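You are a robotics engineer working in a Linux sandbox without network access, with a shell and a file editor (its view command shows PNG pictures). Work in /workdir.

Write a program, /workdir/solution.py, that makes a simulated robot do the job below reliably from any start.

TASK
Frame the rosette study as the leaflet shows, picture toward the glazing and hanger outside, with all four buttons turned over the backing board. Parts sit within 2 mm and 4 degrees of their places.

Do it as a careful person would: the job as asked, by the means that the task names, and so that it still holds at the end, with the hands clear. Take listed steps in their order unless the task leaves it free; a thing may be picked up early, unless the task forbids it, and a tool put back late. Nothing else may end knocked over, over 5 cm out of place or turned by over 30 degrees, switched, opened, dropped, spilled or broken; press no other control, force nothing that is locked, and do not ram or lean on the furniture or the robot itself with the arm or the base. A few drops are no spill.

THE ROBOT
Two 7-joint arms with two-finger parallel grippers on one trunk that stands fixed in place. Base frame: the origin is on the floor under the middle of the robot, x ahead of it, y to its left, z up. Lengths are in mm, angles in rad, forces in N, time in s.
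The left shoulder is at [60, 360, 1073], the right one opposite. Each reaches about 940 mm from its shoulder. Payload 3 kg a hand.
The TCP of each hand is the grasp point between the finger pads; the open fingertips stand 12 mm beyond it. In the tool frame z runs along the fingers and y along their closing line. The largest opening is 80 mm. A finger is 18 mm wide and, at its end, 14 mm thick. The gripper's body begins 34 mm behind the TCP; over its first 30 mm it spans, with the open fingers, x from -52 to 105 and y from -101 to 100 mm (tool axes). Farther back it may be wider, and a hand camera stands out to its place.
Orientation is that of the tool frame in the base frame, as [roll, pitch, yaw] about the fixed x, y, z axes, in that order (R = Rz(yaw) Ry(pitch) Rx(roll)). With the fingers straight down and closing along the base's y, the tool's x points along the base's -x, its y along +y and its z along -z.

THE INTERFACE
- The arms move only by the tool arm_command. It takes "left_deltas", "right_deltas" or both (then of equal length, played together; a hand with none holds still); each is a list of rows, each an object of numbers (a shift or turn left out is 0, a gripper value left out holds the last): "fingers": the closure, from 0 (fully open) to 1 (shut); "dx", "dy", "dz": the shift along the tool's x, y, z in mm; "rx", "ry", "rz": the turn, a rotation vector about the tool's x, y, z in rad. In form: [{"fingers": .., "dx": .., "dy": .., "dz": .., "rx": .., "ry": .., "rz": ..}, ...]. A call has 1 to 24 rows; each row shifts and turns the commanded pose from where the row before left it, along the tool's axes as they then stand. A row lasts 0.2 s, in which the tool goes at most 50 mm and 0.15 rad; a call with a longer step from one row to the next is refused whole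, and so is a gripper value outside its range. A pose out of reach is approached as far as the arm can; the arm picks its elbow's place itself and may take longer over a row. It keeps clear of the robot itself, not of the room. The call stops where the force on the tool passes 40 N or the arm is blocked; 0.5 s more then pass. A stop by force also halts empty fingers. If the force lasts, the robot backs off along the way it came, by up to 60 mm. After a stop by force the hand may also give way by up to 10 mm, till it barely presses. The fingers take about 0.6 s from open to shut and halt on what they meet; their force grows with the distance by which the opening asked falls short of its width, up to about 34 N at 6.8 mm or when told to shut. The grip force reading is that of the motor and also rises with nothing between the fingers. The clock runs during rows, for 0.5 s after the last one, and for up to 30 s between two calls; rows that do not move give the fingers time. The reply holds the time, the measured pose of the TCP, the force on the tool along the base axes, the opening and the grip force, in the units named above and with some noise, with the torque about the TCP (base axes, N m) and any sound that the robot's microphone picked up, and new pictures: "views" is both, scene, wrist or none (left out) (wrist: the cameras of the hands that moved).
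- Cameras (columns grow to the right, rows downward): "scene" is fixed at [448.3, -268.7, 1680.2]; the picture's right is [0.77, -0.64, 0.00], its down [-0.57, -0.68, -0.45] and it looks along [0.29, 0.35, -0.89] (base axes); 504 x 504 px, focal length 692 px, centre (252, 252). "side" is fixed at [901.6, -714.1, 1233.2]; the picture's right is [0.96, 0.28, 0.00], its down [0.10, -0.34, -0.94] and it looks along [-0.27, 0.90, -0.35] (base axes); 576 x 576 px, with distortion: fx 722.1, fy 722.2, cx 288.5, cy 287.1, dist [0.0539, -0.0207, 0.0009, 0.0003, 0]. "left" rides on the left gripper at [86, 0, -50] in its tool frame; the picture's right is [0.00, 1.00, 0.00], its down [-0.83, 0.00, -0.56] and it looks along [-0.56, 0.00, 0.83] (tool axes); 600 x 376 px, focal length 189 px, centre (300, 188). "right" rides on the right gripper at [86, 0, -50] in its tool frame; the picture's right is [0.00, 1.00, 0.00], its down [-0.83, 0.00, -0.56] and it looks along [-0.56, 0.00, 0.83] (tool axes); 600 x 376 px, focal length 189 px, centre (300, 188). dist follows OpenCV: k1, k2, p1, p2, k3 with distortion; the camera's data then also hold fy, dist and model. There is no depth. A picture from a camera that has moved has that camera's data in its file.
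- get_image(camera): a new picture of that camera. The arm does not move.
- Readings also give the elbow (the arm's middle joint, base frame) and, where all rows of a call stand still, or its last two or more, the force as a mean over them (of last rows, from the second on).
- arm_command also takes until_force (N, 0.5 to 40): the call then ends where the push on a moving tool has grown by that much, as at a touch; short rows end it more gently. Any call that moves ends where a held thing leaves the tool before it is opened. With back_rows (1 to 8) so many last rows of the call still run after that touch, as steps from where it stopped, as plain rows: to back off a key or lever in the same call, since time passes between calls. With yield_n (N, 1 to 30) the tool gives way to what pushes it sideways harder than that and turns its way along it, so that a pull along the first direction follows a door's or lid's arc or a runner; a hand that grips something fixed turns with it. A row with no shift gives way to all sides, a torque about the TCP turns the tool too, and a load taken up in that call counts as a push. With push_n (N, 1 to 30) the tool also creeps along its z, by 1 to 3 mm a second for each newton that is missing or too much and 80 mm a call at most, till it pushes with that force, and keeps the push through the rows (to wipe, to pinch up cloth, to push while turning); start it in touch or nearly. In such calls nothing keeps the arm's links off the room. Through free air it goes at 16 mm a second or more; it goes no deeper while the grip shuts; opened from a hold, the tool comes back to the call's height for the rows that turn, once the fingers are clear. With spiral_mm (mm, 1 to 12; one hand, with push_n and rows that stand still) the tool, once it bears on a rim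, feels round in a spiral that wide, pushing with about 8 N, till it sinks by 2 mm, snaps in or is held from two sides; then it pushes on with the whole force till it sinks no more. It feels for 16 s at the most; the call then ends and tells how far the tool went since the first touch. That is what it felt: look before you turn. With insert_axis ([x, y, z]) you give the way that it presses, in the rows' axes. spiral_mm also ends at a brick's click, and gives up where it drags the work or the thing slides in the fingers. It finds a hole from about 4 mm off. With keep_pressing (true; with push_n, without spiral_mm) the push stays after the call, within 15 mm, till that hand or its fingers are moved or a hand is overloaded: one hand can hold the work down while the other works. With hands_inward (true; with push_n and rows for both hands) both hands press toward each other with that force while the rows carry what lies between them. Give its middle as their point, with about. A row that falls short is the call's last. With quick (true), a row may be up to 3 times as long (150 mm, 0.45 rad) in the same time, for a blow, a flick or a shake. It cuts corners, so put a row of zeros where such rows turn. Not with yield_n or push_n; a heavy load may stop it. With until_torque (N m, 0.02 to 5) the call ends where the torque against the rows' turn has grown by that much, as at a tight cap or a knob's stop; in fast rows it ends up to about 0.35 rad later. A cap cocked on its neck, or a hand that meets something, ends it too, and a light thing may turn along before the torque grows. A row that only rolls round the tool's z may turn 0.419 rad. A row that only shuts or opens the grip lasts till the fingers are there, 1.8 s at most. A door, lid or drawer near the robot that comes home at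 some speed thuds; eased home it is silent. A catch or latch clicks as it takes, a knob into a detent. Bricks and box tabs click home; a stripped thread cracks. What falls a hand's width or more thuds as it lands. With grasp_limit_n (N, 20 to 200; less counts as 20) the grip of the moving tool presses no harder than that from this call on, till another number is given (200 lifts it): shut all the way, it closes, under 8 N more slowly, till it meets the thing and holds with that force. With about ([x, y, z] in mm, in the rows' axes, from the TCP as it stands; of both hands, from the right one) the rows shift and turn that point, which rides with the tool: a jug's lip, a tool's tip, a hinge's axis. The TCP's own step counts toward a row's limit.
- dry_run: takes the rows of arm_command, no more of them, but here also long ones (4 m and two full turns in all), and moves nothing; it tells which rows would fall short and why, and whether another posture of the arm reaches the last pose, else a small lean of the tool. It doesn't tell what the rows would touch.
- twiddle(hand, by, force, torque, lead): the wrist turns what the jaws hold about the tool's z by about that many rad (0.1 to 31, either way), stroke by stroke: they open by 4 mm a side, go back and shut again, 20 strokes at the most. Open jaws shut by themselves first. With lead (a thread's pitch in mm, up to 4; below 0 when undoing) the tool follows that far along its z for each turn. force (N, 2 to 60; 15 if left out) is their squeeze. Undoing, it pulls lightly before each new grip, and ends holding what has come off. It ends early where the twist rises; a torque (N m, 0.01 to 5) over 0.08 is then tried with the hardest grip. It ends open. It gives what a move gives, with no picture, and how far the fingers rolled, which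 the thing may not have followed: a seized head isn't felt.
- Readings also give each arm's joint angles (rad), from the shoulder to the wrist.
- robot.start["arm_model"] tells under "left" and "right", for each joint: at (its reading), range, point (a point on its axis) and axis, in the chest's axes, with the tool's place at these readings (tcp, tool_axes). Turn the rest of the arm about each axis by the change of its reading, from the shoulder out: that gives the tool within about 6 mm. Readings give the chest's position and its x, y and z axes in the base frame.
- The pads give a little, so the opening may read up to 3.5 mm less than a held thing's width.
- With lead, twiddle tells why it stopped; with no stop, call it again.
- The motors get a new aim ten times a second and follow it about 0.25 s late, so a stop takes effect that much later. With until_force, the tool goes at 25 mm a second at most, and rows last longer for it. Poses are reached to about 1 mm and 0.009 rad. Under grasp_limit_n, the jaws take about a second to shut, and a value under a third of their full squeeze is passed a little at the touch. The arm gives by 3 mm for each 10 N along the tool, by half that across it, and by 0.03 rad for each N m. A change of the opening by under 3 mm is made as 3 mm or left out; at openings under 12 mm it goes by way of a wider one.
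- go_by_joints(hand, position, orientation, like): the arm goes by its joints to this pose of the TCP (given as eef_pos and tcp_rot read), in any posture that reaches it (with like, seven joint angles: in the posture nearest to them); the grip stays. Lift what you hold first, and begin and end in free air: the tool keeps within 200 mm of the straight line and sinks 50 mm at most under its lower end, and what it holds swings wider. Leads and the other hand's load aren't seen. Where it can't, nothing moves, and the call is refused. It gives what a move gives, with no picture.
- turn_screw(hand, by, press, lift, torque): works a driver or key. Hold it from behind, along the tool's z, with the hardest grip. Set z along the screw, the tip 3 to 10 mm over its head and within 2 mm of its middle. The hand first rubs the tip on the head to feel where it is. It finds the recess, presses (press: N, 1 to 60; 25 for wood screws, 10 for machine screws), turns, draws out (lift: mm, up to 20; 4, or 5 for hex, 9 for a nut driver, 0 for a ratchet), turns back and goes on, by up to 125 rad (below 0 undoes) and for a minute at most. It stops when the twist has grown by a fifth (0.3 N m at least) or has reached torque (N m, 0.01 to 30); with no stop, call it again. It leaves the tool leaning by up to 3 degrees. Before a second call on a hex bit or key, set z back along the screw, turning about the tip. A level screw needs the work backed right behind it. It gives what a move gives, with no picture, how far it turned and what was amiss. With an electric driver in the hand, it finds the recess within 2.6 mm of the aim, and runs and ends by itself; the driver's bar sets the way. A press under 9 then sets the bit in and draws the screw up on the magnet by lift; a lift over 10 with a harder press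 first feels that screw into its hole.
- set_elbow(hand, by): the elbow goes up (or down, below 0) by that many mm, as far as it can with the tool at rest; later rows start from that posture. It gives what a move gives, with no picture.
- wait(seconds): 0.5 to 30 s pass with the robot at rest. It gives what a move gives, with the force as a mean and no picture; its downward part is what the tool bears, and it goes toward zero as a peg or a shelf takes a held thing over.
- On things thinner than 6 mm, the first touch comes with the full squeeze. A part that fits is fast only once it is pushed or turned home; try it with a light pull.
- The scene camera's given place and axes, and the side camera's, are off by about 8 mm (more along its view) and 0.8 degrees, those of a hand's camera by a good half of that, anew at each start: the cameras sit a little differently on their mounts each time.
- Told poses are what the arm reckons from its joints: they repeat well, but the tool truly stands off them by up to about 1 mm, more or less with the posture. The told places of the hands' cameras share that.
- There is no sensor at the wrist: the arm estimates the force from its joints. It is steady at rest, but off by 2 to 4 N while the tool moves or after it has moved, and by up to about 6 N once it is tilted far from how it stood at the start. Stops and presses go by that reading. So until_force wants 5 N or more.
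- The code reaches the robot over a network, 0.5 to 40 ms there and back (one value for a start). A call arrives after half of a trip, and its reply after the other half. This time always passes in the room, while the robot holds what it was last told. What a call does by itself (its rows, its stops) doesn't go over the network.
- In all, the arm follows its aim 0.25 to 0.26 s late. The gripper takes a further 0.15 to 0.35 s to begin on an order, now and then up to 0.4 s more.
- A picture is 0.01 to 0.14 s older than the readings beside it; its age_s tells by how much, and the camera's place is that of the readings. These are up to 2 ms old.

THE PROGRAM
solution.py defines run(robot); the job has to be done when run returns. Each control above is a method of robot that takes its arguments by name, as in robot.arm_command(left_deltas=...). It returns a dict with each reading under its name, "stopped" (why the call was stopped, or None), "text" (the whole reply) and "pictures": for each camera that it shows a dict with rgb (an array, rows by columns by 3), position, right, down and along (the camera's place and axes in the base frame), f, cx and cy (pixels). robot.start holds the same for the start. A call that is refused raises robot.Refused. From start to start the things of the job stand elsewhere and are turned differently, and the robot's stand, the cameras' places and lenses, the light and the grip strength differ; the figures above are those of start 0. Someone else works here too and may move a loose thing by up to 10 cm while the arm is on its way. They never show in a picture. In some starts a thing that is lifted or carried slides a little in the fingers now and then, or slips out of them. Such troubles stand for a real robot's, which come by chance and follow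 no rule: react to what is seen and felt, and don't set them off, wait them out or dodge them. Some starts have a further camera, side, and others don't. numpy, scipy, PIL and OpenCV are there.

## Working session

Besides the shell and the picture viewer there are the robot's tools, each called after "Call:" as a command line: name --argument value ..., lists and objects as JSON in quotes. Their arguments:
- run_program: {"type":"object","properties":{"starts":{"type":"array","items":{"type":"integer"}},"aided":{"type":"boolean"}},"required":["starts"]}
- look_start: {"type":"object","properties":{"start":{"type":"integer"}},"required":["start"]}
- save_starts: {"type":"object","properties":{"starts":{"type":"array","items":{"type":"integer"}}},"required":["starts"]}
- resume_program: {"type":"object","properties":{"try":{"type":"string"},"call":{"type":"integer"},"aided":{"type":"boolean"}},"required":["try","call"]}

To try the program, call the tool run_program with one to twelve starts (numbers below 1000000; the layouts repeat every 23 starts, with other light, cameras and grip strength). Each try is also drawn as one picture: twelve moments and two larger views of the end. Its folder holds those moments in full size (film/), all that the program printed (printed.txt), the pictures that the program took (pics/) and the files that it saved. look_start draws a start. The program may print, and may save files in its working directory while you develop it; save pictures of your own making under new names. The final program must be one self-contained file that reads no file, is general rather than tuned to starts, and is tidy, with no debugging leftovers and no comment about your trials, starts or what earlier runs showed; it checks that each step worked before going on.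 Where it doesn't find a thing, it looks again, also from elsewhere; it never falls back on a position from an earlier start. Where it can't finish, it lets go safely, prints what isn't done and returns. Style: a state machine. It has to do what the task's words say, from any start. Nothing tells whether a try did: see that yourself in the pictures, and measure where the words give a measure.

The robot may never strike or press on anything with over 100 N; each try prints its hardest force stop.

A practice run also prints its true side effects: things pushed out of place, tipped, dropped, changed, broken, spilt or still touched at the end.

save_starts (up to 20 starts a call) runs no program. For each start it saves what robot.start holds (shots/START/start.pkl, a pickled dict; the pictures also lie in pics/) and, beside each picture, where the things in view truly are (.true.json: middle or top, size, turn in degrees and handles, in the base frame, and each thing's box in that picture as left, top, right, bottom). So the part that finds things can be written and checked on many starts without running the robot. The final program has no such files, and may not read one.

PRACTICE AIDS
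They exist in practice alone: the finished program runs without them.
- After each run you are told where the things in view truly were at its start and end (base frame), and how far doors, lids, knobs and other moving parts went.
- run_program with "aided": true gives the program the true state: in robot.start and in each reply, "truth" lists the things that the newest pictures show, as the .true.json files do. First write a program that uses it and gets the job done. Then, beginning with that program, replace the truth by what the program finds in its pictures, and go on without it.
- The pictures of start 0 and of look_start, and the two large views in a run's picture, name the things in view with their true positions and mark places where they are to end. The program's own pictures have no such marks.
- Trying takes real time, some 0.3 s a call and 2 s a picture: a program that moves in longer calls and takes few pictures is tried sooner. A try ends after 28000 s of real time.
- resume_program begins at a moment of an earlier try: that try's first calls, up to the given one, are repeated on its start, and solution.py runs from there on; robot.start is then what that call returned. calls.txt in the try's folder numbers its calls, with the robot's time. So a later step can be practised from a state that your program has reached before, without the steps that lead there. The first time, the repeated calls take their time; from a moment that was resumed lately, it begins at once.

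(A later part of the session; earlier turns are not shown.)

```bash
cd /workdir && cmp prog.py solution.py && wc solution.py && ls runs | tail -5
```

```text
 1902 10632 90559 solution.py
038_start1036
038_start1042
038_start1043
038_start1045
038_start2020
```

Call:
run_program --starts '[2024,2025,2026,2027,2028,2029,2030,2031,2032,2033,2034,2035]'

```text
start 2024: the program ran to its end; ended at 448 s after 298 calls; force stops 0; side effects: none; picture: runs/039_start2024/film.png
truly, at the start (base frame, mm): picture frame middle [651.0, 113.0, 769.0], turned 39.0 degrees; glazing pane middle [787.0, -103.0, 821.0], turned -52.0 degrees; window mount middle [817.0, -80.0, 821.0], turned -52.0 degrees; rosette study middle [844.0, -59.0, 821.0], turned -52.0 degrees; backing board middle [873.0, -36.0, 821.0], turned -52.0 degrees; back turn button middle [602.0, 158.0, 782.0], turned to 0.0 degrees (shut 0.0, open 90.0); left turn button middle [589.0, 50.0, 782.0], turned to 0.0 degrees (shut 0.0, open 90.0); right turn button middle [713.0, 177.0, 782.0], turned to 0.0 degrees (shut 0.0, open 90.0); front turn button middle [701.0, 68.0, 782.0], turned to 0.0 degrees (shut 0.0, open 90.0); framing leaflet middle [802.0, 285.0, 893.0], turned -45.0 degrees; brush drawer middle [640.0, 202.0, 648.0], slid to 0.0 (shut 0.0, open 300.0); framing rack middle [834.0, -66.0, 797.0], turned -52.0 degrees
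truly, at the end (base frame, mm): picture frame middle [642.0, 115.0, 769.0], turned 41.0 degrees; glazing pane middle [641.0, 115.0, 768.0], turned 41.0 degrees; window mount middle [642.0, 115.0, 771.0], turned 41.0 degrees; rosette study middle [642.0, 115.0, 773.0], turned 41.0 degrees; backing board middle [641.0, 116.0, 777.0], turned 41.0 degrees; back turn button middle [605.0, 157.0, 782.0], turned to 89.6 degrees (shut 0.0, open 90.0); front turn button middle [679.0, 73.0, 782.0], turned to 89.8 degrees (shut 0.0, open 90.0); right turn button middle [701.0, 167.0, 782.0], turned to 90.2 degrees (shut 0.0, open 90.0); left turn button middle [583.0, 64.0, 782.0], turned to 89.5 degrees (shut 0.0, open 90.0); framing leaflet middle [802.0, 285.0, 893.0], turned -45.0 degrees; framing rack middle [835.0, -67.0, 797.0], turned -52.0 degrees; brush drawer middle [640.0, 202.0, 648.0], slid to 0.0 (shut 0.0, open 300.0)
truly, parts that move: back turn button turns from 0 (shut) to 90 (open) degrees: 0 at the start, 0 to 89.6 on the way, 89.6 at the end; left turn button turns from 0 (shut) to 90 (open) degrees: 0 at the start, 0 to 89.6 on the way, 89.5 at the end; right turn button turns from 0 (shut) to 90 (open) degrees: 0 at the start, 0 to 90.2 on the way, 90.2 at the end; front turn button turns from 0 (shut) to 90 (open) degrees: 0 at the start, 0 to 89.8 on the way, 89.8 at the end; brush drawer slides from 0 (shut) to 300 (open) mm: 0 at the start, 0 to 0 on the way, 0 at the end

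start 2025: the program ran to its end; ended at 357 s after 250 calls; force stops 0; side effects: none; picture: runs/039_start2025/film.png
truly, at the start (base frame, mm): picture frame middle [595.0, 159.0, 769.0], turned -38.0 degrees; glazing pane middle [720.0, -40.0, 821.0], turned -45.0 degrees; window mount middle [747.0, -13.0, 821.0], turned -45.0 degrees; rosette study middle [771.0, 11.0, 821.0], turned -45.0 degrees; backing board middle [797.0, 38.0, 821.0], turned -45.0 degrees; left turn button middle [520.0, 205.0, 782.0], turned to 0.0 degrees (shut 0.0, open 90.0); back turn button middle [628.0, 217.0, 782.0], turned to 0.0 degrees (shut 0.0, open 90.0); framing leaflet middle [721.0, 361.0, 893.0], turned -45.0 degrees; front turn button middle [563.0, 101.0, 782.0], turned to 0.0 degrees (shut 0.0, open 90.0); right turn button middle [671.0, 112.0, 782.0], turned to 0.0 degrees (shut 0.0, open 90.0); brush drawer middle [570.0, 273.0, 648.0], slid to 0.0 (shut 0.0, open 300.0); framing rack middle [762.0, 2.0, 797.0], turned -45.0 degrees
truly, at the end (base frame, mm): picture frame middle [602.0, 161.0, 769.0], turned -38.0 degrees; glazing pane middle [602.0, 161.0, 768.0], turned -38.0 degrees; window mount middle [602.0, 162.0, 771.0], turned -38.0 degrees; rosette study middle [602.0, 161.0, 773.0], turned -38.0 degrees; backing board middle [602.0, 161.0, 777.0], turned -38.0 degrees; back turn button middle [636.0, 205.0, 782.0], turned to 88.7 degrees (shut 0.0, open 90.0); front turn button middle [567.0, 117.0, 782.0], turned to 88.9 degrees (shut 0.0, open 90.0); right turn button middle [663.0, 113.0, 782.0], turned to 89.3 degrees (shut 0.0, open 90.0); left turn button middle [540.0, 209.0, 782.0], turned to 89.3 degrees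 (shut 0.0, open 90.0); framing leaflet middle [721.0, 361.0, 893.0], turned -45.0 degrees; framing rack middle [766.0, 5.0, 797.0], turned -46.0 degrees; brush drawer middle [570.0, 273.0, 648.0], slid to 0.0 (shut 0.0, open 300.0); flower painting middle [999.0, 194.0, 761.0], its own corners [[885.0, 196.0, 762.0], [1012.0, 84.0, 763.0], [1110.0, 191.0, 762.0], [989.0, 304.0, 762.0]], 100% lying open
truly, parts that move: left turn button turns from 0 (shut) to 90 (open) degrees: 0 at the start, 0 to 89.3 on the way, 89.3 at the end; back turn button turns from 0 (shut) to 90 (open) degrees: 0 at the start, 0 to 88.7 on the way, 88.7 at the end; front turn button turns from 0 (shut) to 90 (open) degrees: 0 at the start, 0 to 89 on the way, 88.9 at the end; right turn button turns from 0 (shut) to 90 (open) degrees: 0 at the start, 0 to 89.3 on the way, 89.3 at the end; brush drawer slides from 0 (shut) to 300 (open) mm: 0 at the start, 0 to 0 on the way, 0 at the end
pick: stopped in row 4 (left hand): the held thing left the tool; the commanded pose is now the measured one

start 2026: the program ran to its end; ended at 336 s after 214 calls; force stops 0; side effects: none; picture: runs/039_start2026/film.png
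truly, at the start (base frame, mm): picture frame middle [572.0, 40.0, 769.0], turned -60.0 degrees; glazing pane middle [774.0, -221.0, 821.0], turned -11.0 degrees; window mount middle [781.0, -184.0, 821.0], turned -11.0 degrees; rosette study middle [788.0, -150.0, 821.0], turned -11.0 degrees; backing board middle [795.0, -114.0, 821.0], turned -11.0 degrees; framing leaflet middle [721.0, 219.0, 893.0], turned -45.0 degrees; left turn button middle [519.0, 111.0, 782.0], turned to 0.0 degrees (shut 0.0, open 90.0); back turn button middle [624.0, 82.0, 782.0], turned to 0.0 degrees (shut 0.0, open 90.0); front turn button middle [519.0, -1.0, 782.0], turned to 0.0 degrees (shut 0.0, open 90.0); right turn button middle [624.0, -31.0, 782.0], turned to 0.0 degrees (shut 0.0, open 90.0); brush drawer middle [570.0, 131.0, 648.0], slid to 0.0 (shut 0.0, open 300.0); sketching pencil middle [804.0, 455.0, 764.0], turned 49.0 degrees; mop brush middle [858.0, 415.0, 766.0], turned 48.0 degrees; round brush middle [888.0, 384.0, 764.0], turned 43.0 degrees; pencil sketch middle [679.0, 537.0, 760.0], its own corners [[569.0, 554.0, 761.0], [672.0, 426.0, 761.0], [789.0, 520.0, 761.0], [685.0, 649.0, 761.0]], 100% lying open; framing rack middle [785.0, -162.0, 797.0], turned -11.0 degrees
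truly, at the end (base frame, mm): picture frame middle [572.0, 40.0, 769.0], turned -59.0 degrees; glazing pane middle [572.0, 39.0, 768.0], turned 121.0 degrees; window mount middle [572.0, 40.0, 771.0], turned 120.0 degrees; rosette study middle [572.0, 39.0, 773.0], turned 121.0 degrees; backing board middle [572.0, 39.0, 777.0], turned 120.0 degrees; back turn button middle [620.0, 69.0, 782.0], turned to 89.5 degrees (shut 0.0, open 90.0); front turn button middle [524.0, 11.0, 782.0], turned to 89.8 degrees (shut 0.0, open 90.0); right turn button middle [612.0, -27.0, 782.0], turned to 89.8 degrees (shut 0.0, open 90.0); left turn button middle [532.0, 107.0, 782.0], turned to 90.2 degrees (shut 0.0, open 90.0); framing leaflet middle [721.0, 219.0, 893.0], turned -45.0 degrees; framing rack middle [786.0, -160.0, 797.0], turned -10.0 degrees
truly, parts that move: left turn button turns from 0 (shut) to 90 (open) degrees: 0 at the start, 0 to 90.2 on the way, 90.2 at the end; back turn button turns from 0 (shut) to 90 (open) degrees: 0 at the start, 0 to 89.5 on the way, 89.5 at the end; front turn button turns from 0 (shut) to 90 (open) degrees: 0 at the start, 0 to 89.8 on the way, 89.8 at the end; right turn button turns from 0 (shut) to 90 (open) degrees: 0 at the start, 0 to 89.8 on the way, 89.8 at the end; brush drawer slides from 0 (shut) to 300 (open) mm: 0 at the start, 0 to 0 on the way, 0 at the end; mixing flap turns from 0 (shut) to 180 (open) degrees: 180 at the start, 180 to 180 on the way, 180 at the end; small watercolour block cover turns from 0 (shut) to 180 (open) degrees: -0 at the start, -0 to -0 on the way, -0 at the end

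start 2027: the program ran to its end; ended at 371 s after 253 calls; force stops 0; side effects: none; picture: runs/039_start2027/film.png
truly, at the start (base frame, mm): picture frame middle [693.0, -87.0, 769.0], turned -143.0 degrees; glazing pane middle [815.0, -272.0, 821.0], turned -40.0 degrees; window mount middle [840.0, -243.0, 821.0], turned -40.0 degrees; rosette study middle [862.0, -217.0, 821.0], turned -40.0 degrees; backing board middle [886.0, -189.0, 821.0], turned -40.0 degrees; front turn button middle [646.0, -40.0, 782.0], turned to 0.0 degrees (shut 0.0, open 90.0); right turn button middle [628.0, -148.0, 782.0], turned to 0.0 degrees (shut 0.0, open 90.0); framing leaflet middle [793.0, 138.0, 893.0], turned -45.0 degrees; left turn button middle [758.0, -27.0, 782.0], turned to 0.0 degrees (shut 0.0, open 90.0); brush drawer middle [640.0, 61.0, 648.0], slid to 0.0 (shut 0.0, open 300.0); back turn button middle [740.0, -135.0, 782.0], turned to 0.0 degrees (shut 0.0, open 90.0)
truly, at the end (base frame, mm): picture frame middle [692.0, -87.0, 769.0], turned -143.0 degrees; glazing pane middle [692.0, -87.0, 768.0], turned 37.0 degrees; window mount middle [692.0, -87.0, 771.0], turned 37.0 degrees; rosette study middle [692.0, -88.0, 773.0], turned 37.0 degrees; backing board middle [691.0, -88.0, 777.0], turned 37.0 degrees; back turn button middle [725.0, -132.0, 782.0], turned to 90.2 degrees (shut 0.0, open 90.0); front turn button middle [658.0, -43.0, 782.0], turned to 90.1 degrees (shut 0.0, open 90.0); right turn button middle [629.0, -135.0, 782.0], turned to 89.3 degrees (shut 0.0, open 90.0); left turn button middle [754.0, -41.0, 782.0], turned to 90.7 degrees (shut 0.0, open 90.0); framing leaflet middle [793.0, 138.0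, 893.0], turned -45.0 degrees; framing rack middle [854.0, -225.0, 797.0], turned -40.0 degrees; brush drawer middle [640.0, 61.0, 648.0], slid to 0.0 (shut 0.0, open 300.0); small watercolour block middle [459.0, 799.0, 865.0], turned -53.0 degrees; flower painting middle [1070.0, -19.0, 761.0], its own corners [[956.0, -16.0, 762.0], [1083.0, -128.0, 763.0], [1181.0, -21.0, 762.0], [1060.0, 92.0, 762.0]], 100% lying open
truly, parts that move: front turn button turns from 0 (shut) to 90 (open) degrees: 0 at the start, 0 to 90.1 on the way, 90.1 at the end; right turn button turns from 0 (shut) to 90 (open) degrees: 0 at the start, 0 to 90 on the way, 89.3 at the end; left turn button turns from 0 (shut) to 90 (open) degrees: 0 at the start, 0 to 90.7 on the way, 90.7 at the end; brush drawer slides from 0 (shut) to 300 (open) mm: 0 at the start, 0 to 0 on the way, 0 at the end; back turn button turns from 0 (shut) to 90 (open) degrees: 0 at the start, 0 to 90.2 on the way, 90.2 at the end; mixing flap turns from 0 (shut) to 180 (open) degrees: 180 at the start, 180 to 180 on the way, 180 at the end; small watercolour block cover turns from 0 (shut) to 180 (open) degrees: -0 at the start, -0 to -0 on the way, -0 at the end

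start 2028: the program ran to its end; ended at 408 s after 274 calls; force stops 0; side effects: none; picture: runs/039_start2028/film.png
truly, at the start (base frame, mm): picture frame middle [661.0, 1.0, 769.0], turned 124.0 degrees; glazing pane middle [810.0, -198.0, 821.0], turned -67.0 degrees; window mount middle [844.0, -183.0, 821.0], turned -67.0 degrees; rosette study middle [876.0, -169.0, 821.0], turned -67.0 degrees; backing board middle [910.0, -155.0, 821.0], turned -67.0 degrees; framing leaflet middle [792.0, 219.0, 893.0], turned -45.0 degrees; right turn button middle [604.0, 69.0, 782.0], turned to 0.0 degrees (shut 0.0, open 90.0); front turn button middle [710.0, 46.0, 782.0], turned to 0.0 degrees (shut 0.0, open 90.0); back turn button middle [612.0, -44.0, 782.0], turned to 0.0 degrees (shut 0.0, open 90.0); left turn button middle [718.0, -66.0, 782.0], turned to 0.0 degrees (shut 0.0, open 90.0); brush drawer middle [640.0, 132.0, 648.0], slid to 0.0 (shut 0.0, open 300.0); pencil sketch middle [749.0, 538.0, 760.0], its own corners [[639.0, 555.0, 761.0], [743.0, 426.0, 761.0], [860.0, 521.0, 761.0], [756.0, 649.0, 761.0]], 100% lying open; mop brush middle [928.0, 415.0, 766.0], turned 48.0 degrees; round brush middle [959.0, 385.0, 764.0], turned 43.0 degrees; framing rack middle [865.0, -174.0, 797.0], turned -67.0 degrees
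truly, at the end (base frame, mm): picture frame middle [663.0, 0.0, 769.0], turned 125.0 degrees; glazing pane middle [663.0, 0.0, 768.0], turned -55.0 degrees; window mount middle [664.0, -1.0, 771.0], turned -56.0 degrees; rosette study middle [664.0, -1.0, 773.0], turned -56.0 degrees; backing board middle [664.0, 0.0, 777.0], turned -56.0 degrees; back turn button middle [617.0, -33.0, 782.0], turned to 89.6 degrees (shut 0.0, open 90.0); front turn button middle [709.0, 32.0, 782.0], turned to 89.7 degrees (shut 0.0, open 90.0); left turn button middle [708.0, -65.0, 782.0], turned to 89.8 degrees (shut 0.0, open 90.0); right turn button middle [619.0, 64.0, 782.0], turned to 90.6 degrees (shut 0.0, open 90.0); framing leaflet middle [792.0, 219.0, 893.0], turned -45.0 degrees; framing rack middle [863.0, -174.0, 797.0], turned -67.0 degrees; brush drawer middle [640.0, 132.0, 648.0], slid to 0.0 (shut 0.0, open 300.0); small watercolour block cover middle [458.0, 869.0, 872.0], turned to -0.0 degrees (shut 0.0, open 180.0)
truly, parts that move: right turn button turns from 0 (shut) to 90 (open) degrees: 0 at the start, 0 to 90.9 on the way, 90.6 at the end; front turn button turns from 0 (shut) to 90 (open) degrees: 0 at the start, 0 to 89.7 on the way, 89.7 at the end; back turn button turns from 0 (shut) to 90 (open) degrees: 0 at the start, 0 to 89.6 on the way, 89.6 at the end; left turn button turns from 0 (shut) to 90 (open) degrees: 0 at the start, 0 to 89.8 on the way, 89.8 at the end; brush drawer slides from 0 (shut) to 300 (open) mm: 0 at the start, 0 to 0 on the way, 0 at the end; small watercolour block cover turns from 0 (shut) to 180 (open) degrees: -0 at the start, -0 to -0 on the way, -0 at the end; mixing flap turns from 0 (shut) to 180 (open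) degrees: 180 at the start, 180 to 180 on the way, 180 at the end

start 2029: the program ran to its end; ended at 338 s after 209 calls; force stops 0; side effects: none; picture: runs/039_start2029/film.png
truly, at the start (base frame, mm): picture frame middle [486.0, -218.0, 769.0], turned -155.0 degrees; glazing pane middle [443.0, -498.0, 821.0], turned -72.0 degrees; window mount middle [479.0, -487.0, 821.0], turned -72.0 degrees; rosette study middle [511.0, -476.0, 821.0], turned -72.0 degrees; backing board middle [547.0, -465.0, 821.0], turned -72.0 degrees; front turn button middle [449.0, -162.0, 782.0], turned to 0.0 degrees (shut 0.0, open 90.0); left turn button middle [561.0, -171.0, 782.0], turned to 0.0 degrees (shut 0.0, open 90.0); right turn button middle [411.0, -264.0, 782.0], turned to 0.0 degrees (shut 0.0, open 90.0); back turn button middle [523.0, -273.0, 782.0], turned to 0.0 degrees (shut 0.0, open 90.0); framing rack middle [500.0, -480.0, 797.0], turned -72.0 degrees; framing leaflet middle [726.0, -258.0, 893.0], turned -90.0 degrees; brush drawer middle [546.0, -210.0, 648.0], slid to 0.0 (shut 0.0, open 300.0); blank sheet middle [480.0, -810.0, 760.0], its own corners [[399.0, -733.0, 761.0], [411.0, -898.0, 761.0], [561.0, -887.0, 761.0], [549.0, -722.0, 761.0]], 100% lying open
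truly, at the end (base frame, mm): picture frame middle [486.0, -221.0, 769.0], turned -150.0 degrees; glazing pane middle [487.0, -221.0, 768.0], turned -150.0 degrees; window mount middle [486.0, -220.0, 771.0], turned -150.0 degrees; rosette study middle [486.0, -220.0, 773.0], turned -150.0 degrees; backing board middle [486.0, -219.0, 777.0], turned -150.0 degrees; front turn button middle [457.0, -172.0, 782.0], turned to 89.4 degrees (shut 0.0, open 90.0); back turn button middle [514.0, -269.0, 782.0], turned to 89.4 degrees (shut 0.0, open 90.0); left turn button middle [553.0, -182.0, 782.0], turned to 90.3 degrees (shut 0.0, open 90.0); right turn button middle [418.0, -260.0, 782.0], turned to 89.3 degrees (shut 0.0, open 90.0); framing leaflet middle [726.0, -258.0, 893.0], turned -90.0 degrees; framing rack middle [501.0, -480.0, 797.0], turned -72.0 degrees; brush drawer middle [546.0, -210.0, 648.0], slid to 0.0 (shut 0.0, open 300.0)
truly, parts that move: front turn button turns from 0 (shut) to 90 (open) degrees: 0 at the start, 0 to 89.4 on the way, 89.4 at the end; left turn button turns from 0 (shut) to 90 (open) degrees: 0 at the start, 0 to 90.3 on the way, 90.3 at the end; right turn button turns from 0 (shut) to 90 (open) degrees: 0 at the start, 0 to 89.3 on the way, 89.3 at the end; back turn button turns from 0 (shut) to 90 (open) degrees: 0 at the start, 0 to 89.4 on the way, 89.4 at the end; brush drawer slides from 0 (shut) to 300 (open) mm: 0 at the start, 0 to 0 on the way, 0 at the end; mixing flap turns from 0 (shut) to 180 (open) degrees: 180 at the start, 180 to 180 on the way, 180 at the end

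start 2030: the program ran to its end; ended at 352 s after 236 calls; force stops 0; side effects: none; picture: runs/039_start2030/film.png
truly, at the start (base frame, mm): picture frame middle [554.0, 124.0, 769.0], turned 102.0 degrees; glazing pane middle [732.0, -129.0, 821.0], turned -26.0 degrees; window mount middle [748.0, -95.0, 821.0], turned -26.0 degrees; rosette study middle [763.0, -64.0, 821.0], turned -26.0 degrees; backing board middle [779.0, -31.0, 821.0], turned -26.0 degrees; framing leaflet middle [721.0, 290.0, 893.0], turned -45.0 degrees; right turn button middle [525.0, 208.0, 782.0], turned to 0.0 degrees (shut 0.0, open 90.0); front turn button middle [616.0, 147.0, 782.0], turned to 0.0 degrees (shut 0.0, open 90.0); left turn button middle [582.0, 40.0, 782.0], turned to 0.0 degrees (shut 0.0, open 90.0); back turn button middle [491.0, 100.0, 782.0], turned to 0.0 degrees (shut 0.0, open 90.0); framing rack middle [758.0, -76.0, 797.0], turned -26.0 degrees; brush drawer middle [570.0, 202.0, 648.0], slid to 0.0 (shut 0.0, open 300.0)
truly, at the end (base frame, mm): picture frame middle [543.0, 117.0, 769.0], turned 106.0 degrees; glazing pane middle [543.0, 117.0, 768.0], turned 107.0 degrees; window mount middle [543.0, 118.0, 771.0], turned 106.0 degrees; rosette study middle [544.0, 117.0, 773.0], turned 106.0 degrees; backing board middle [543.0, 118.0, 777.0], turned 107.0 degrees; back turn button middle [489.0, 101.0, 782.0], turned to 89.8 degrees (shut 0.0, open 90.0); front turn button middle [597.0, 133.0, 782.0], turned to 89.5 degrees (shut 0.0, open 90.0); left turn button middle [565.0, 42.0, 782.0], turned to 88.6 degrees (shut 0.0, open 90.0); right turn button middle [521.0, 192.0, 782.0], turned to 89.8 degrees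 (shut 0.0, open 90.0); framing leaflet middle [721.0, 290.0, 893.0], turned -45.0 degrees; brush drawer middle [570.0, 202.0, 648.0], slid to 0.0 (shut 0.0, open 300.0); framing rack middle [758.0, -75.0, 797.0], turned -26.0 degrees
truly, parts that move: right turn button turns from 0 (shut) to 90 (open) degrees: 0 at the start, 0 to 89.8 on the way, 89.8 at the end; front turn button turns from 0 (shut) to 90 (open) degrees: 0 at the start, 0 to 89.5 on the way, 89.5 at the end; left turn button turns from 0 (shut) to 90 (open) degrees: 0 at the start, 0 to 88.6 on the way, 88.6 at the end; back turn button turns from 0 (shut) to 90 (open) degrees: 0 at the start, 0 to 89.8 on the way, 89.8 at the end; brush drawer slides from 0 (shut) to 300 (open) mm: 0 at the start, 0 to 0 on the way, 0 at the end; mixing flap turns from 0 (shut) to 180 (open) degrees: 180 at the start, 180 to 180 on the way, 180 at the end

start 2031: the program ran to its end; ended at 356 s after 242 calls; force stops 0; side effects: none; picture: runs/039_start2031/film.png
truly, at the start (base frame, mm): picture frame middle [583.0, 93.0, 769.0], turned 147.0 degrees; glazing pane middle [749.0, -147.0, 821.0], turned -47.0 degrees; window mount middle [776.0, -122.0, 821.0], turned -47.0 degrees; rosette study middle [801.0, -98.0, 821.0], turned -47.0 degrees; backing board middle [828.0, -73.0, 821.0], turned -47.0 degrees; right turn button middle [504.0, 133.0, 782.0], turned to 0.0 degrees (shut 0.0, open 90.0); front turn button middle [611.0, 154.0, 782.0], turned to 0.0 degrees (shut 0.0, open 90.0); framing leaflet middle [756.0, 255.0, 893.0], turned -45.0 degrees; back turn button middle [556.0, 32.0, 782.0], turned to 0.0 degrees (shut 0.0, open 90.0); left turn button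 middle [663.0, 54.0, 782.0], turned to 0.0 degrees (shut 0.0, open 90.0); framing rack middle [792.0, -106.0, 797.0], turned -47.0 degrees; brush drawer middle [605.0, 167.0, 648.0], slid to 0.0 (shut 0.0, open 300.0)
truly, at the end (base frame, mm): picture frame middle [574.0, 80.0, 769.0], turned 148.0 degrees; glazing pane middle [575.0, 80.0, 768.0], turned -33.0 degrees; window mount middle [574.0, 80.0, 771.0], turned -33.0 degrees; rosette study middle [574.0, 80.0, 773.0], turned -33.0 degrees; backing board middle [574.0, 80.0, 777.0], turned -33.0 degrees; front turn button middle [604.0, 127.0, 782.0], turned to 90.3 degrees (shut 0.0, open 90.0); back turn button middle [544.0, 32.0, 782.0], turned to 90.2 degrees (shut 0.0, open 90.0); left turn button middle [640.0, 38.0, 782.0], turned to 90.0 degrees (shut 0.0, open 90.0); right turn button middle [508.0, 121.0, 782.0], turned to 90.1 degrees (shut 0.0, open 90.0); framing leaflet middle [756.0, 255.0, 893.0], turned -45.0 degrees; brush drawer middle [605.0, 167.0, 648.0], slid to 0.0 (shut 0.0, open 300.0); framing rack middle [794.0, -106.0, 797.0], turned -47.0 degrees
truly, parts that move: right turn button turns from 0 (shut) to 90 (open) degrees: 0 at the start, 0 to 90.1 on the way, 90.1 at the end; front turn button turns from 0 (shut) to 90 (open) degrees: 0 at the start, 0 to 90.3 on the way, 90.3 at the end; back turn button turns from 0 (shut) to 90 (open) degrees: 0 at the start, 0 to 90.2 on the way, 90.2 at the end; left turn button turns from 0 (shut) to 90 (open) degrees: 0 at the start, 0 to 90 on the way, 90 at the end; brush drawer slides from 0 (shut) to 300 (open) mm: 0 at the start, 0 to 0 on the way, 0 at the end

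start 2032: the program ran to its end; ended at 378 s after 281 calls; force stops 0; side effects: none; picture: runs/039_start2032/film.png
truly, at the start (base frame, mm): picture frame middle [586.0, 79.0, 769.0], turned 34.0 degrees; glazing pane middle [713.0, -113.0, 821.0], turned -26.0 degrees; window mount middle [729.0, -79.0, 821.0], turned -26.0 degrees; rosette study middle [744.0, -48.0, 821.0], turned -26.0 degrees; backing board middle [760.0, -15.0, 821.0], turned -26.0 degrees; back turn button middle [541.0, 129.0, 782.0], turned to 0.0 degrees (shut 0.0, open 90.0); left turn button middle [518.0, 22.0, 782.0], turned to 0.0 degrees (shut 0.0, open 90.0); right turn button middle [653.0, 136.0, 782.0], turned to 0.0 degrees (shut 0.0, open 90.0); framing leaflet middle [724.0, 287.0, 893.0], turned -44.0 degrees; front turn button middle [630.0, 30.0, 782.0], turned to 0.0 degrees (shut 0.0, open 90.0); framing rack middle [738.0, -60.0, 797.0], turned -26.0 degrees; brush drawer middle [570.0, 202.0, 648.0], slid to 0.0 (shut 0.0, open 300.0)
truly, at the end (base frame, mm): picture frame middle [585.0, 99.0, 769.0], turned 34.0 degrees; glazing pane middle [698.0, -112.0, 821.0], turned -25.0 degrees; window mount middle [727.0, -84.0, 821.0], turned -25.0 degrees; rosette study middle [742.0, -52.0, 821.0], turned -25.0 degrees; backing board middle [758.0, -18.0, 821.0], turned -25.0 degrees; framing rack middle [738.0, -60.0, 797.0], turned -25.0 degrees; front turn button middle [630.0, 49.0, 782.0], turned to 0.0 degrees (shut 0.0, open 90.0); left turn button middle [518.0, 42.0, 782.0], turned to 0.0 degrees (shut 0.0, open 90.0); right turn button middle [653.0, 156.0, 782.0], turned to 0.0 degrees (shut 0.0, open 90.0); blank sheet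 middle [948.0, -268.0, 760.0], its own corners [[836.0, -271.0, 761.0], [961.0, -379.0, 761.0], [1059.0, -266.0, 761.0], [935.0, -158.0, 761.0]], 100% lying open; back turn button middle [541.0, 148.0, 782.0], turned to 0.2 degrees (shut 0.0, open 90.0)
truly, parts that move: back turn button turns from 0 (shut) to 90 (open) degrees: 0 at the start, 0 to 0.2 on the way, 0.2 at the end; left turn button turns from 0 (shut) to 90 (open) degrees: 0 at the start, 0 to 0 on the way, 0 at the end; right turn button turns from 0 (shut) to 90 (open) degrees: 0 at the start, 0 to 0 on the way, 0 at the end; front turn button turns from 0 (shut) to 90 (open) degrees: 0 at the start, 0 to 0 on the way, 0 at the end; brush drawer slides from 0 (shut) to 300 (open) mm: 0 at the start, 0 to 0 on the way, 0 at the end
pick: stopped in row 5 (right hand): the held thing left the tool; the commanded pose is now the measured one
seek: the glazing pane isn't to be found
seek: the glazing pane isn't to be found
seek: the glazing pane isn't to be found
seek: the glazing pane isn't to be found
seek: the glazing pane isn't to be found
seek: the glazing pane isn't to be found
seek: the glazing pane isn't to be found
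seek: the glazing pane isn't to be found
seek: the glazing pane isn't to be found
seek: the glazing pane isn't to be found
seek: the glazing pane isn't to be found
seek: the glazing pane isn't to be found
Not done: the glazing pane isn't in the frame.
Not done: the window mount isn't in the frame.
Not done: the rosette study isn't in the frame.
Not done: the backing board isn't in the frame.
Not done: 4 of the buttons aren't turned.

start 2033: the program ran to its end; ended at 368 s after 253 calls; force stops 0; side effects: none; picture: runs/039_start2033/film.png
truly, at the start (base frame, mm): picture frame middle [723.0, 142.0, 769.0], turned -94.0 degrees; glazing pane middle [673.0, -100.0, 821.0], turned -83.0 degrees; window mount middle [710.0, -96.0, 821.0], turned -83.0 degrees; rosette study middle [745.0, -92.0, 821.0], turned -83.0 degrees; backing board middle [781.0, -88.0, 821.0], turned -83.0 degrees; left turn button middle [720.0, 230.0, 782.0], turned to 0.0 degrees (shut 0.0, open 90.0); front turn button middle [657.0, 137.0, 782.0], turned to 0.0 degrees (shut 0.0, open 90.0); blank sheet middle [730.0, -360.0, 760.0], its own corners [[649.0, -283.0, 761.0], [661.0, -448.0, 761.0], [810.0, -437.0, 761.0], [799.0, -273.0, 761.0]], 100% lying open; back turn button middle [790.0, 146.0, 782.0], turned to 0.0 degrees (shut 0.0, open 90.0); right turn button middle [726.0, 53.0, 782.0], turned to 0.0 degrees (shut 0.0, open 90.0); framing rack middle [732.0, -93.0, 797.0], turned -83.0 degrees; framing leaflet middle [965.0, 195.0, 893.0], turned -90.0 degrees; brush drawer middle [796.0, 240.0, 648.0], slid to 0.0 (shut 0.0, open 300.0)
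truly, at the end (base frame, mm): picture frame middle [729.0, 136.0, 769.0], turned -92.0 degrees; glazing pane middle [729.0, 136.0, 768.0], turned -92.0 degrees; window mount middle [729.0, 135.0, 771.0], turned -92.0 degrees; rosette study middle [729.0, 136.0, 773.0], turned -92.0 degrees; backing board middle [729.0, 136.0, 777.0], turned -92.0 degrees; back turn button middle [785.0, 134.0, 782.0], turned to 89.7 degrees (shut 0.0, open 90.0); front turn button middle [673.0, 137.0, 782.0], turned to 87.9 degrees (shut 0.0, open 90.0); right turn button middle [726.0, 58.0, 782.0], turned to 90.0 degrees (shut 0.0, open 90.0); left turn button middle [731.0, 214.0, 782.0], turned to 89.5 degrees (shut 0.0, open 90.0); framing leaflet middle [965.0, 195.0, 893.0], turned -90.0 degrees; framing rack middle [735.0, -93.0, 797.0], turned -83.0 degrees; brush drawer middle [796.0, 240.0, 648.0], slid to 0.0 (shut 0.0, open 300.0)
truly, parts that move: left turn button turns from 0 (shut) to 90 (open) degrees: 0 at the start, 0 to 89.5 on the way, 89.5 at the end; front turn button turns from 0 (shut) to 90 (open) degrees: 0 at the start, 0 to 87.9 on the way, 87.9 at the end; back turn button turns from 0 (shut) to 90 (open) degrees: 0 at the start, 0 to 89.7 on the way, 89.7 at the end; right turn button turns from 0 (shut) to 90 (open) degrees: 0 at the start, 0 to 90 on the way, 90 at the end; brush drawer slides from 0 (shut) to 300 (open) mm: 0 at the start, 0 to 0 on the way, 0 at the end; mixing flap turns from 0 (shut) to 180 (open) degrees: 180 at the start, 180 to 180 on the way, 180 at the end

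start 2034: the program ran to its end; ended at 325 s after 209 calls; force stops 0; side effects: none; picture: runs/039_start2034/film.png
truly, at the start (base frame, mm): picture frame middle [487.0, -285.0, 769.0], turned -99.0 degrees; glazing pane middle [428.0, -594.0, 821.0], turned -84.0 degrees; window mount middle [465.0, -590.0, 821.0], turned -84.0 degrees; rosette study middle [499.0, -586.0, 821.0], turned -84.0 degrees; backing board middle [536.0, -582.0, 821.0], turned -84.0 degrees; left turn button middle [491.0, -196.0, 782.0], turned to 0.0 degrees (shut 0.0, open 90.0); right turn button middle [483.0, -373.0, 782.0], turned to 0.0 degrees (shut 0.0, open 90.0); front turn button middle [421.0, -284.0, 782.0], turned to 0.0 degrees (shut 0.0, open 90.0); back turn button middle [554.0, -285.0, 782.0], turned to 0.0 degrees (shut 0.0, open 90.0); framing leaflet middle [714.0, -261.0, 893.0], turned -91.0 degrees; framing rack middle [487.0, -587.0, 797.0], turned -84.0 degrees; brush drawer middle [546.0, -210.0, 648.0], slid to 0.0 (shut 0.0, open 300.0)
truly, at the end (base frame, mm): picture frame middle [487.0, -285.0, 769.0], turned -99.0 degrees; glazing pane middle [428.0, -592.0, 821.0], turned -83.0 degrees; window mount middle [465.0, -590.0, 821.0], turned -83.0 degrees; rosette study middle [499.0, -586.0, 821.0], turned -83.0 degrees; backing board middle [536.0, -582.0, 821.0], turned -83.0 degrees; framing rack middle [487.0, -587.0, 797.0], turned -83.0 degrees; right turn button middle [483.0, -373.0, 782.0], turned to 0.0 degrees (shut 0.0, open 90.0); blank sheet middle [480.0, -810.0, 760.0], its own corners [[399.0, -733.0, 761.0], [411.0, -898.0, 761.0], [561.0, -887.0, 761.0], [549.0, -722.0, 761.0]], 100% lying open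; paper towel middle [720.0, -745.0, 760.0], its own corners [[667.0, -664.0, 761.0], [640.0, -801.0, 760.0], [773.0, -827.0, 760.0], [799.0, -689.0, 761.0]], 100% lying open; back turn button middle [554.0, -285.0, 782.0], turned to 0.0 degrees (shut 0.0, open 90.0); flower painting middle [793.0, -570.0, 761.0], its own corners [[714.0, -488.0, 762.0], [725.0, -656.0, 763.0], [870.0, -650.0, 762.0], [864.0, -485.0, 762.0]], 100% lying open; front turn button middle [421.0, -284.0, 782.0], turned to 0.0 degrees (shut 0.0, open 90.0); mixing flap middle [740.0, -815.0, 772.0], turned to 180.0 degrees (shut 0.0, open 180.0); framing leaflet middle [714.0, -261.0, 893.0], turned -91.0 degrees; bronze pan middle [811.0, -725.0, 767.0], turned -90.0 degrees; copper pan middle [811.0, -741.0, 767.0], turned -90.0 degrees
truly, parts that move: left turn button turns from 0 (shut) to 90 (open) degrees: 0 at the start, 0 to 0 on the way, 0 at the end; right turn button turns from 0 (shut) to 90 (open) degrees: 0 at the start, 0 to 0 on the way, 0 at the end; front turn button turns from 0 (shut) to 90 (open) degrees: 0 at the start, 0 to 0 on the way, 0 at the end; back turn button turns from 0 (shut) to 90 (open) degrees: 0 at the start, 0 to 0 on the way, 0 at the end; brush drawer slides from 0 (shut) to 300 (open) mm: 0 at the start, 0 to 0 on the way, 0 at the end; mixing flap turns from 0 (shut) to 180 (open) degrees: 180 at the start, 180 to 180 on the way, 180 at the end
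pick: stopped in row 4 (right hand): the held thing left the tool; the commanded pose is now the measured one
seek: the glazing pane isn't to be found
seek: the glazing pane isn't to be found
seek: the glazing pane isn't to be found
seek: the glazing pane isn't to be found
choose: the next step is out of reach
choose: the next step is out of reach
choose: the next step is out of reach
choose: the next step is out of reach
choose: the next step is out of reach
choose: the next step is out of reach
seek: the glazing pane isn't to be found
choose: the next step is out of reach
Not done: the glazing pane isn't in the frame.
Not done: the window mount isn't in the frame.
Not done: the rosette study isn't in the frame.
Not done: the backing board isn't in the frame.
Not done: 4 of the buttons aren't turned.

start 2035: the program ran to its end; ended at 348 s after 234 calls; force stops 0; side effects: none; picture: runs/039_start2035/film.png
truly, at the start (base frame, mm): picture frame middle [489.0, -255.0, 769.0], turned -179.0 degrees; glazing pane middle [444.0, -521.0, 821.0], turned -123.0 degrees; window mount middle [475.0, -541.0, 821.0], turned -123.0 degrees; rosette study middle [504.0, -560.0, 821.0], turned -123.0 degrees; backing board middle [535.0, -580.0, 821.0], turned -123.0 degrees; back turn button middle [500.0, -321.0, 782.0], turned to 0.0 degrees (shut 0.0, open 90.0); right turn button middle [401.0, -267.0, 782.0], turned to 0.0 degrees (shut 0.0, open 90.0); framing rack middle [494.0, -553.0, 797.0], turned -123.0 degrees; front turn button middle [478.0, -190.0, 782.0], turned to 0.0 degrees (shut 0.0, open 90.0); framing leaflet middle [715.0, -256.0, 893.0], turned -90.0 degrees; left turn button middle [577.0, -243.0, 782.0], turned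 to 0.0 degrees (shut 0.0, open 90.0); brush drawer middle [546.0, -210.0, 648.0], slid to 0.0 (shut 0.0, open 300.0); pencil sketch middle [910.0, 0.0, 760.0], its own corners [[844.0, 90.0, 761.0], [827.0, -74.0, 761.0], [976.0, -90.0, 761.0], [993.0, 74.0, 761.0]], 100% lying open
truly, at the end (base frame, mm): picture frame middle [489.0, -267.0, 769.0], turned -175.0 degrees; glazing pane middle [490.0, -267.0, 768.0], turned -175.0 degrees; window mount middle [489.0, -266.0, 771.0], turned -175.0 degrees; rosette study middle [489.0, -266.0, 773.0], turned -175.0 degrees; backing board middle [489.0, -266.0, 777.0], turned -175.0 degrees; back turn button middle [494.0, -322.0, 782.0], turned to 90.0 degrees (shut 0.0, open 90.0); front turn button middle [485.0, -211.0, 782.0], turned to 89.5 degrees (shut 0.0, open 90.0); right turn button middle [411.0, -273.0, 782.0], turned to 90.0 degrees (shut 0.0, open 90.0); left turn button middle [567.0, -260.0, 782.0], turned to 89.9 degrees (shut 0.0, open 90.0); framing leaflet middle [715.0, -256.0, 893.0], turned -90.0 degrees; brush drawer middle [546.0, -210.0, 648.0], slid to 0.0 (shut 0.0, open 300.0); framing rack middle [496.0, -556.0, 797.0], turned -123.0 degrees
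truly, parts that move: back turn button turns from 0 (shut) to 90 (open) degrees: 0 at the start, 0 to 90 on the way, 90 at the end; right turn button turns from 0 (shut) to 90 (open) degrees: 0 at the start, 0 to 90 on the way, 90 at the end; front turn button turns from 0 (shut) to 90 (open) degrees: 0 at the start, 0 to 90 on the way, 89.5 at the end; left turn button turns from 0 (shut) to 90 (open) degrees: 0 at the start, 0 to 89.9 on the way, 89.9 at the end; brush drawer slides from 0 (shut) to 300 (open) mm: 0 at the start, 0 to 0 on the way, 0 at the end; mixing flap turns from 0 (shut) to 180 (open) degrees: 180 at the start, 180 to 180 on the way, 180 at the end
```

View /workdir/runs/039_start2032/film.png

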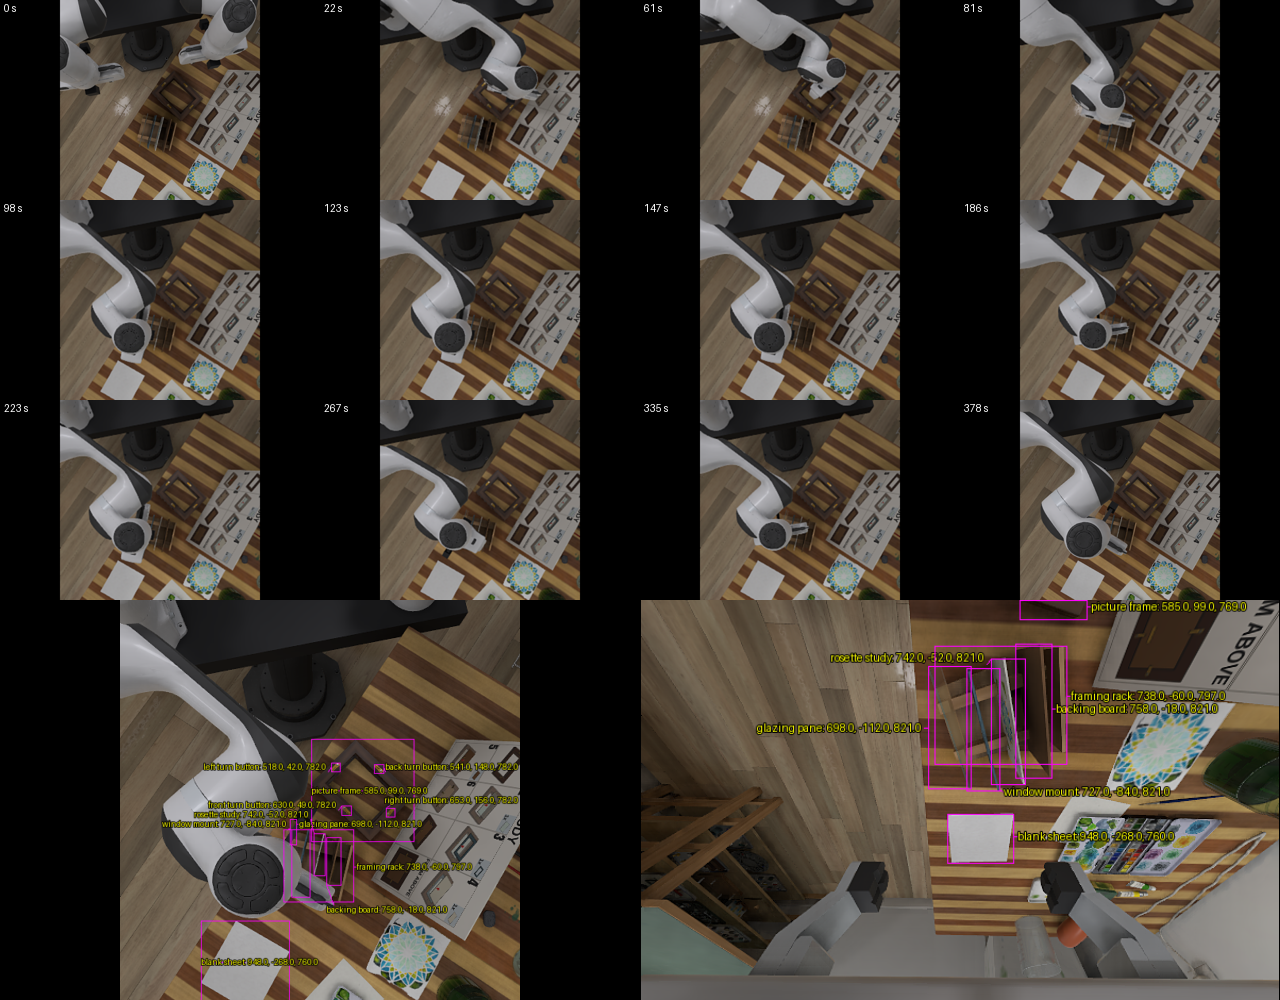

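```bash
cd /workdir && ls src && wc -l src/* && cat build.sh && cat devsol.py && ls runs/039_start2032 runs/039_start2032/pics | head -60
```

```text
a_geometry.py
b_things.py
c_vision.py
d_arm.py
e_scene.py
f_plans.py
g_job.py
  166 src/a_geometry.py
  288 src/b_things.py
  398 src/c_vision.py
  229 src/d_arm.py
   88 src/e_scene.py
  332 src/f_plans.py
  401 src/g_job.py
 1902 total
#!/bin/bash
cd /workdir; cat src/*.py > prog.py; python3 -m py_compile prog.py
import sys; sys.path.insert(0,'/workdir')
from dev import run
runs/039_start2032:
calls.txt
film
film.png
pics
printed.txt
solution.py

runs/039_start2032/pics:
000_left.json
000_left.png
000_right.json
000_right.png
000_scene.json
000_scene.png
000_side.json
000_side.png
001_scene.json
001_scene.png
002_left.json
002_left.png
003_right.json
003_right.png
011_right.json
011_right.png
014_right.json
014_right.png
018_right.json
018_right.png
021_right.json
021_right.png
027_right.json
027_right.png
037_right.json
037_right.png
041_right.json
041_right.png
053_right.json
053_right.png
055_right.json
055_right.png
059_right.json
059_right.png
062_right.json
062_right.png
065_right.json
065_right.png
068_right.json
068_right.png
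072_right.json
072_right.png
074_right.json
074_right.png
078_right.json
078_right.png
080_right.json
080_right.png
084_right.json
084_right.png
086_right.json
```

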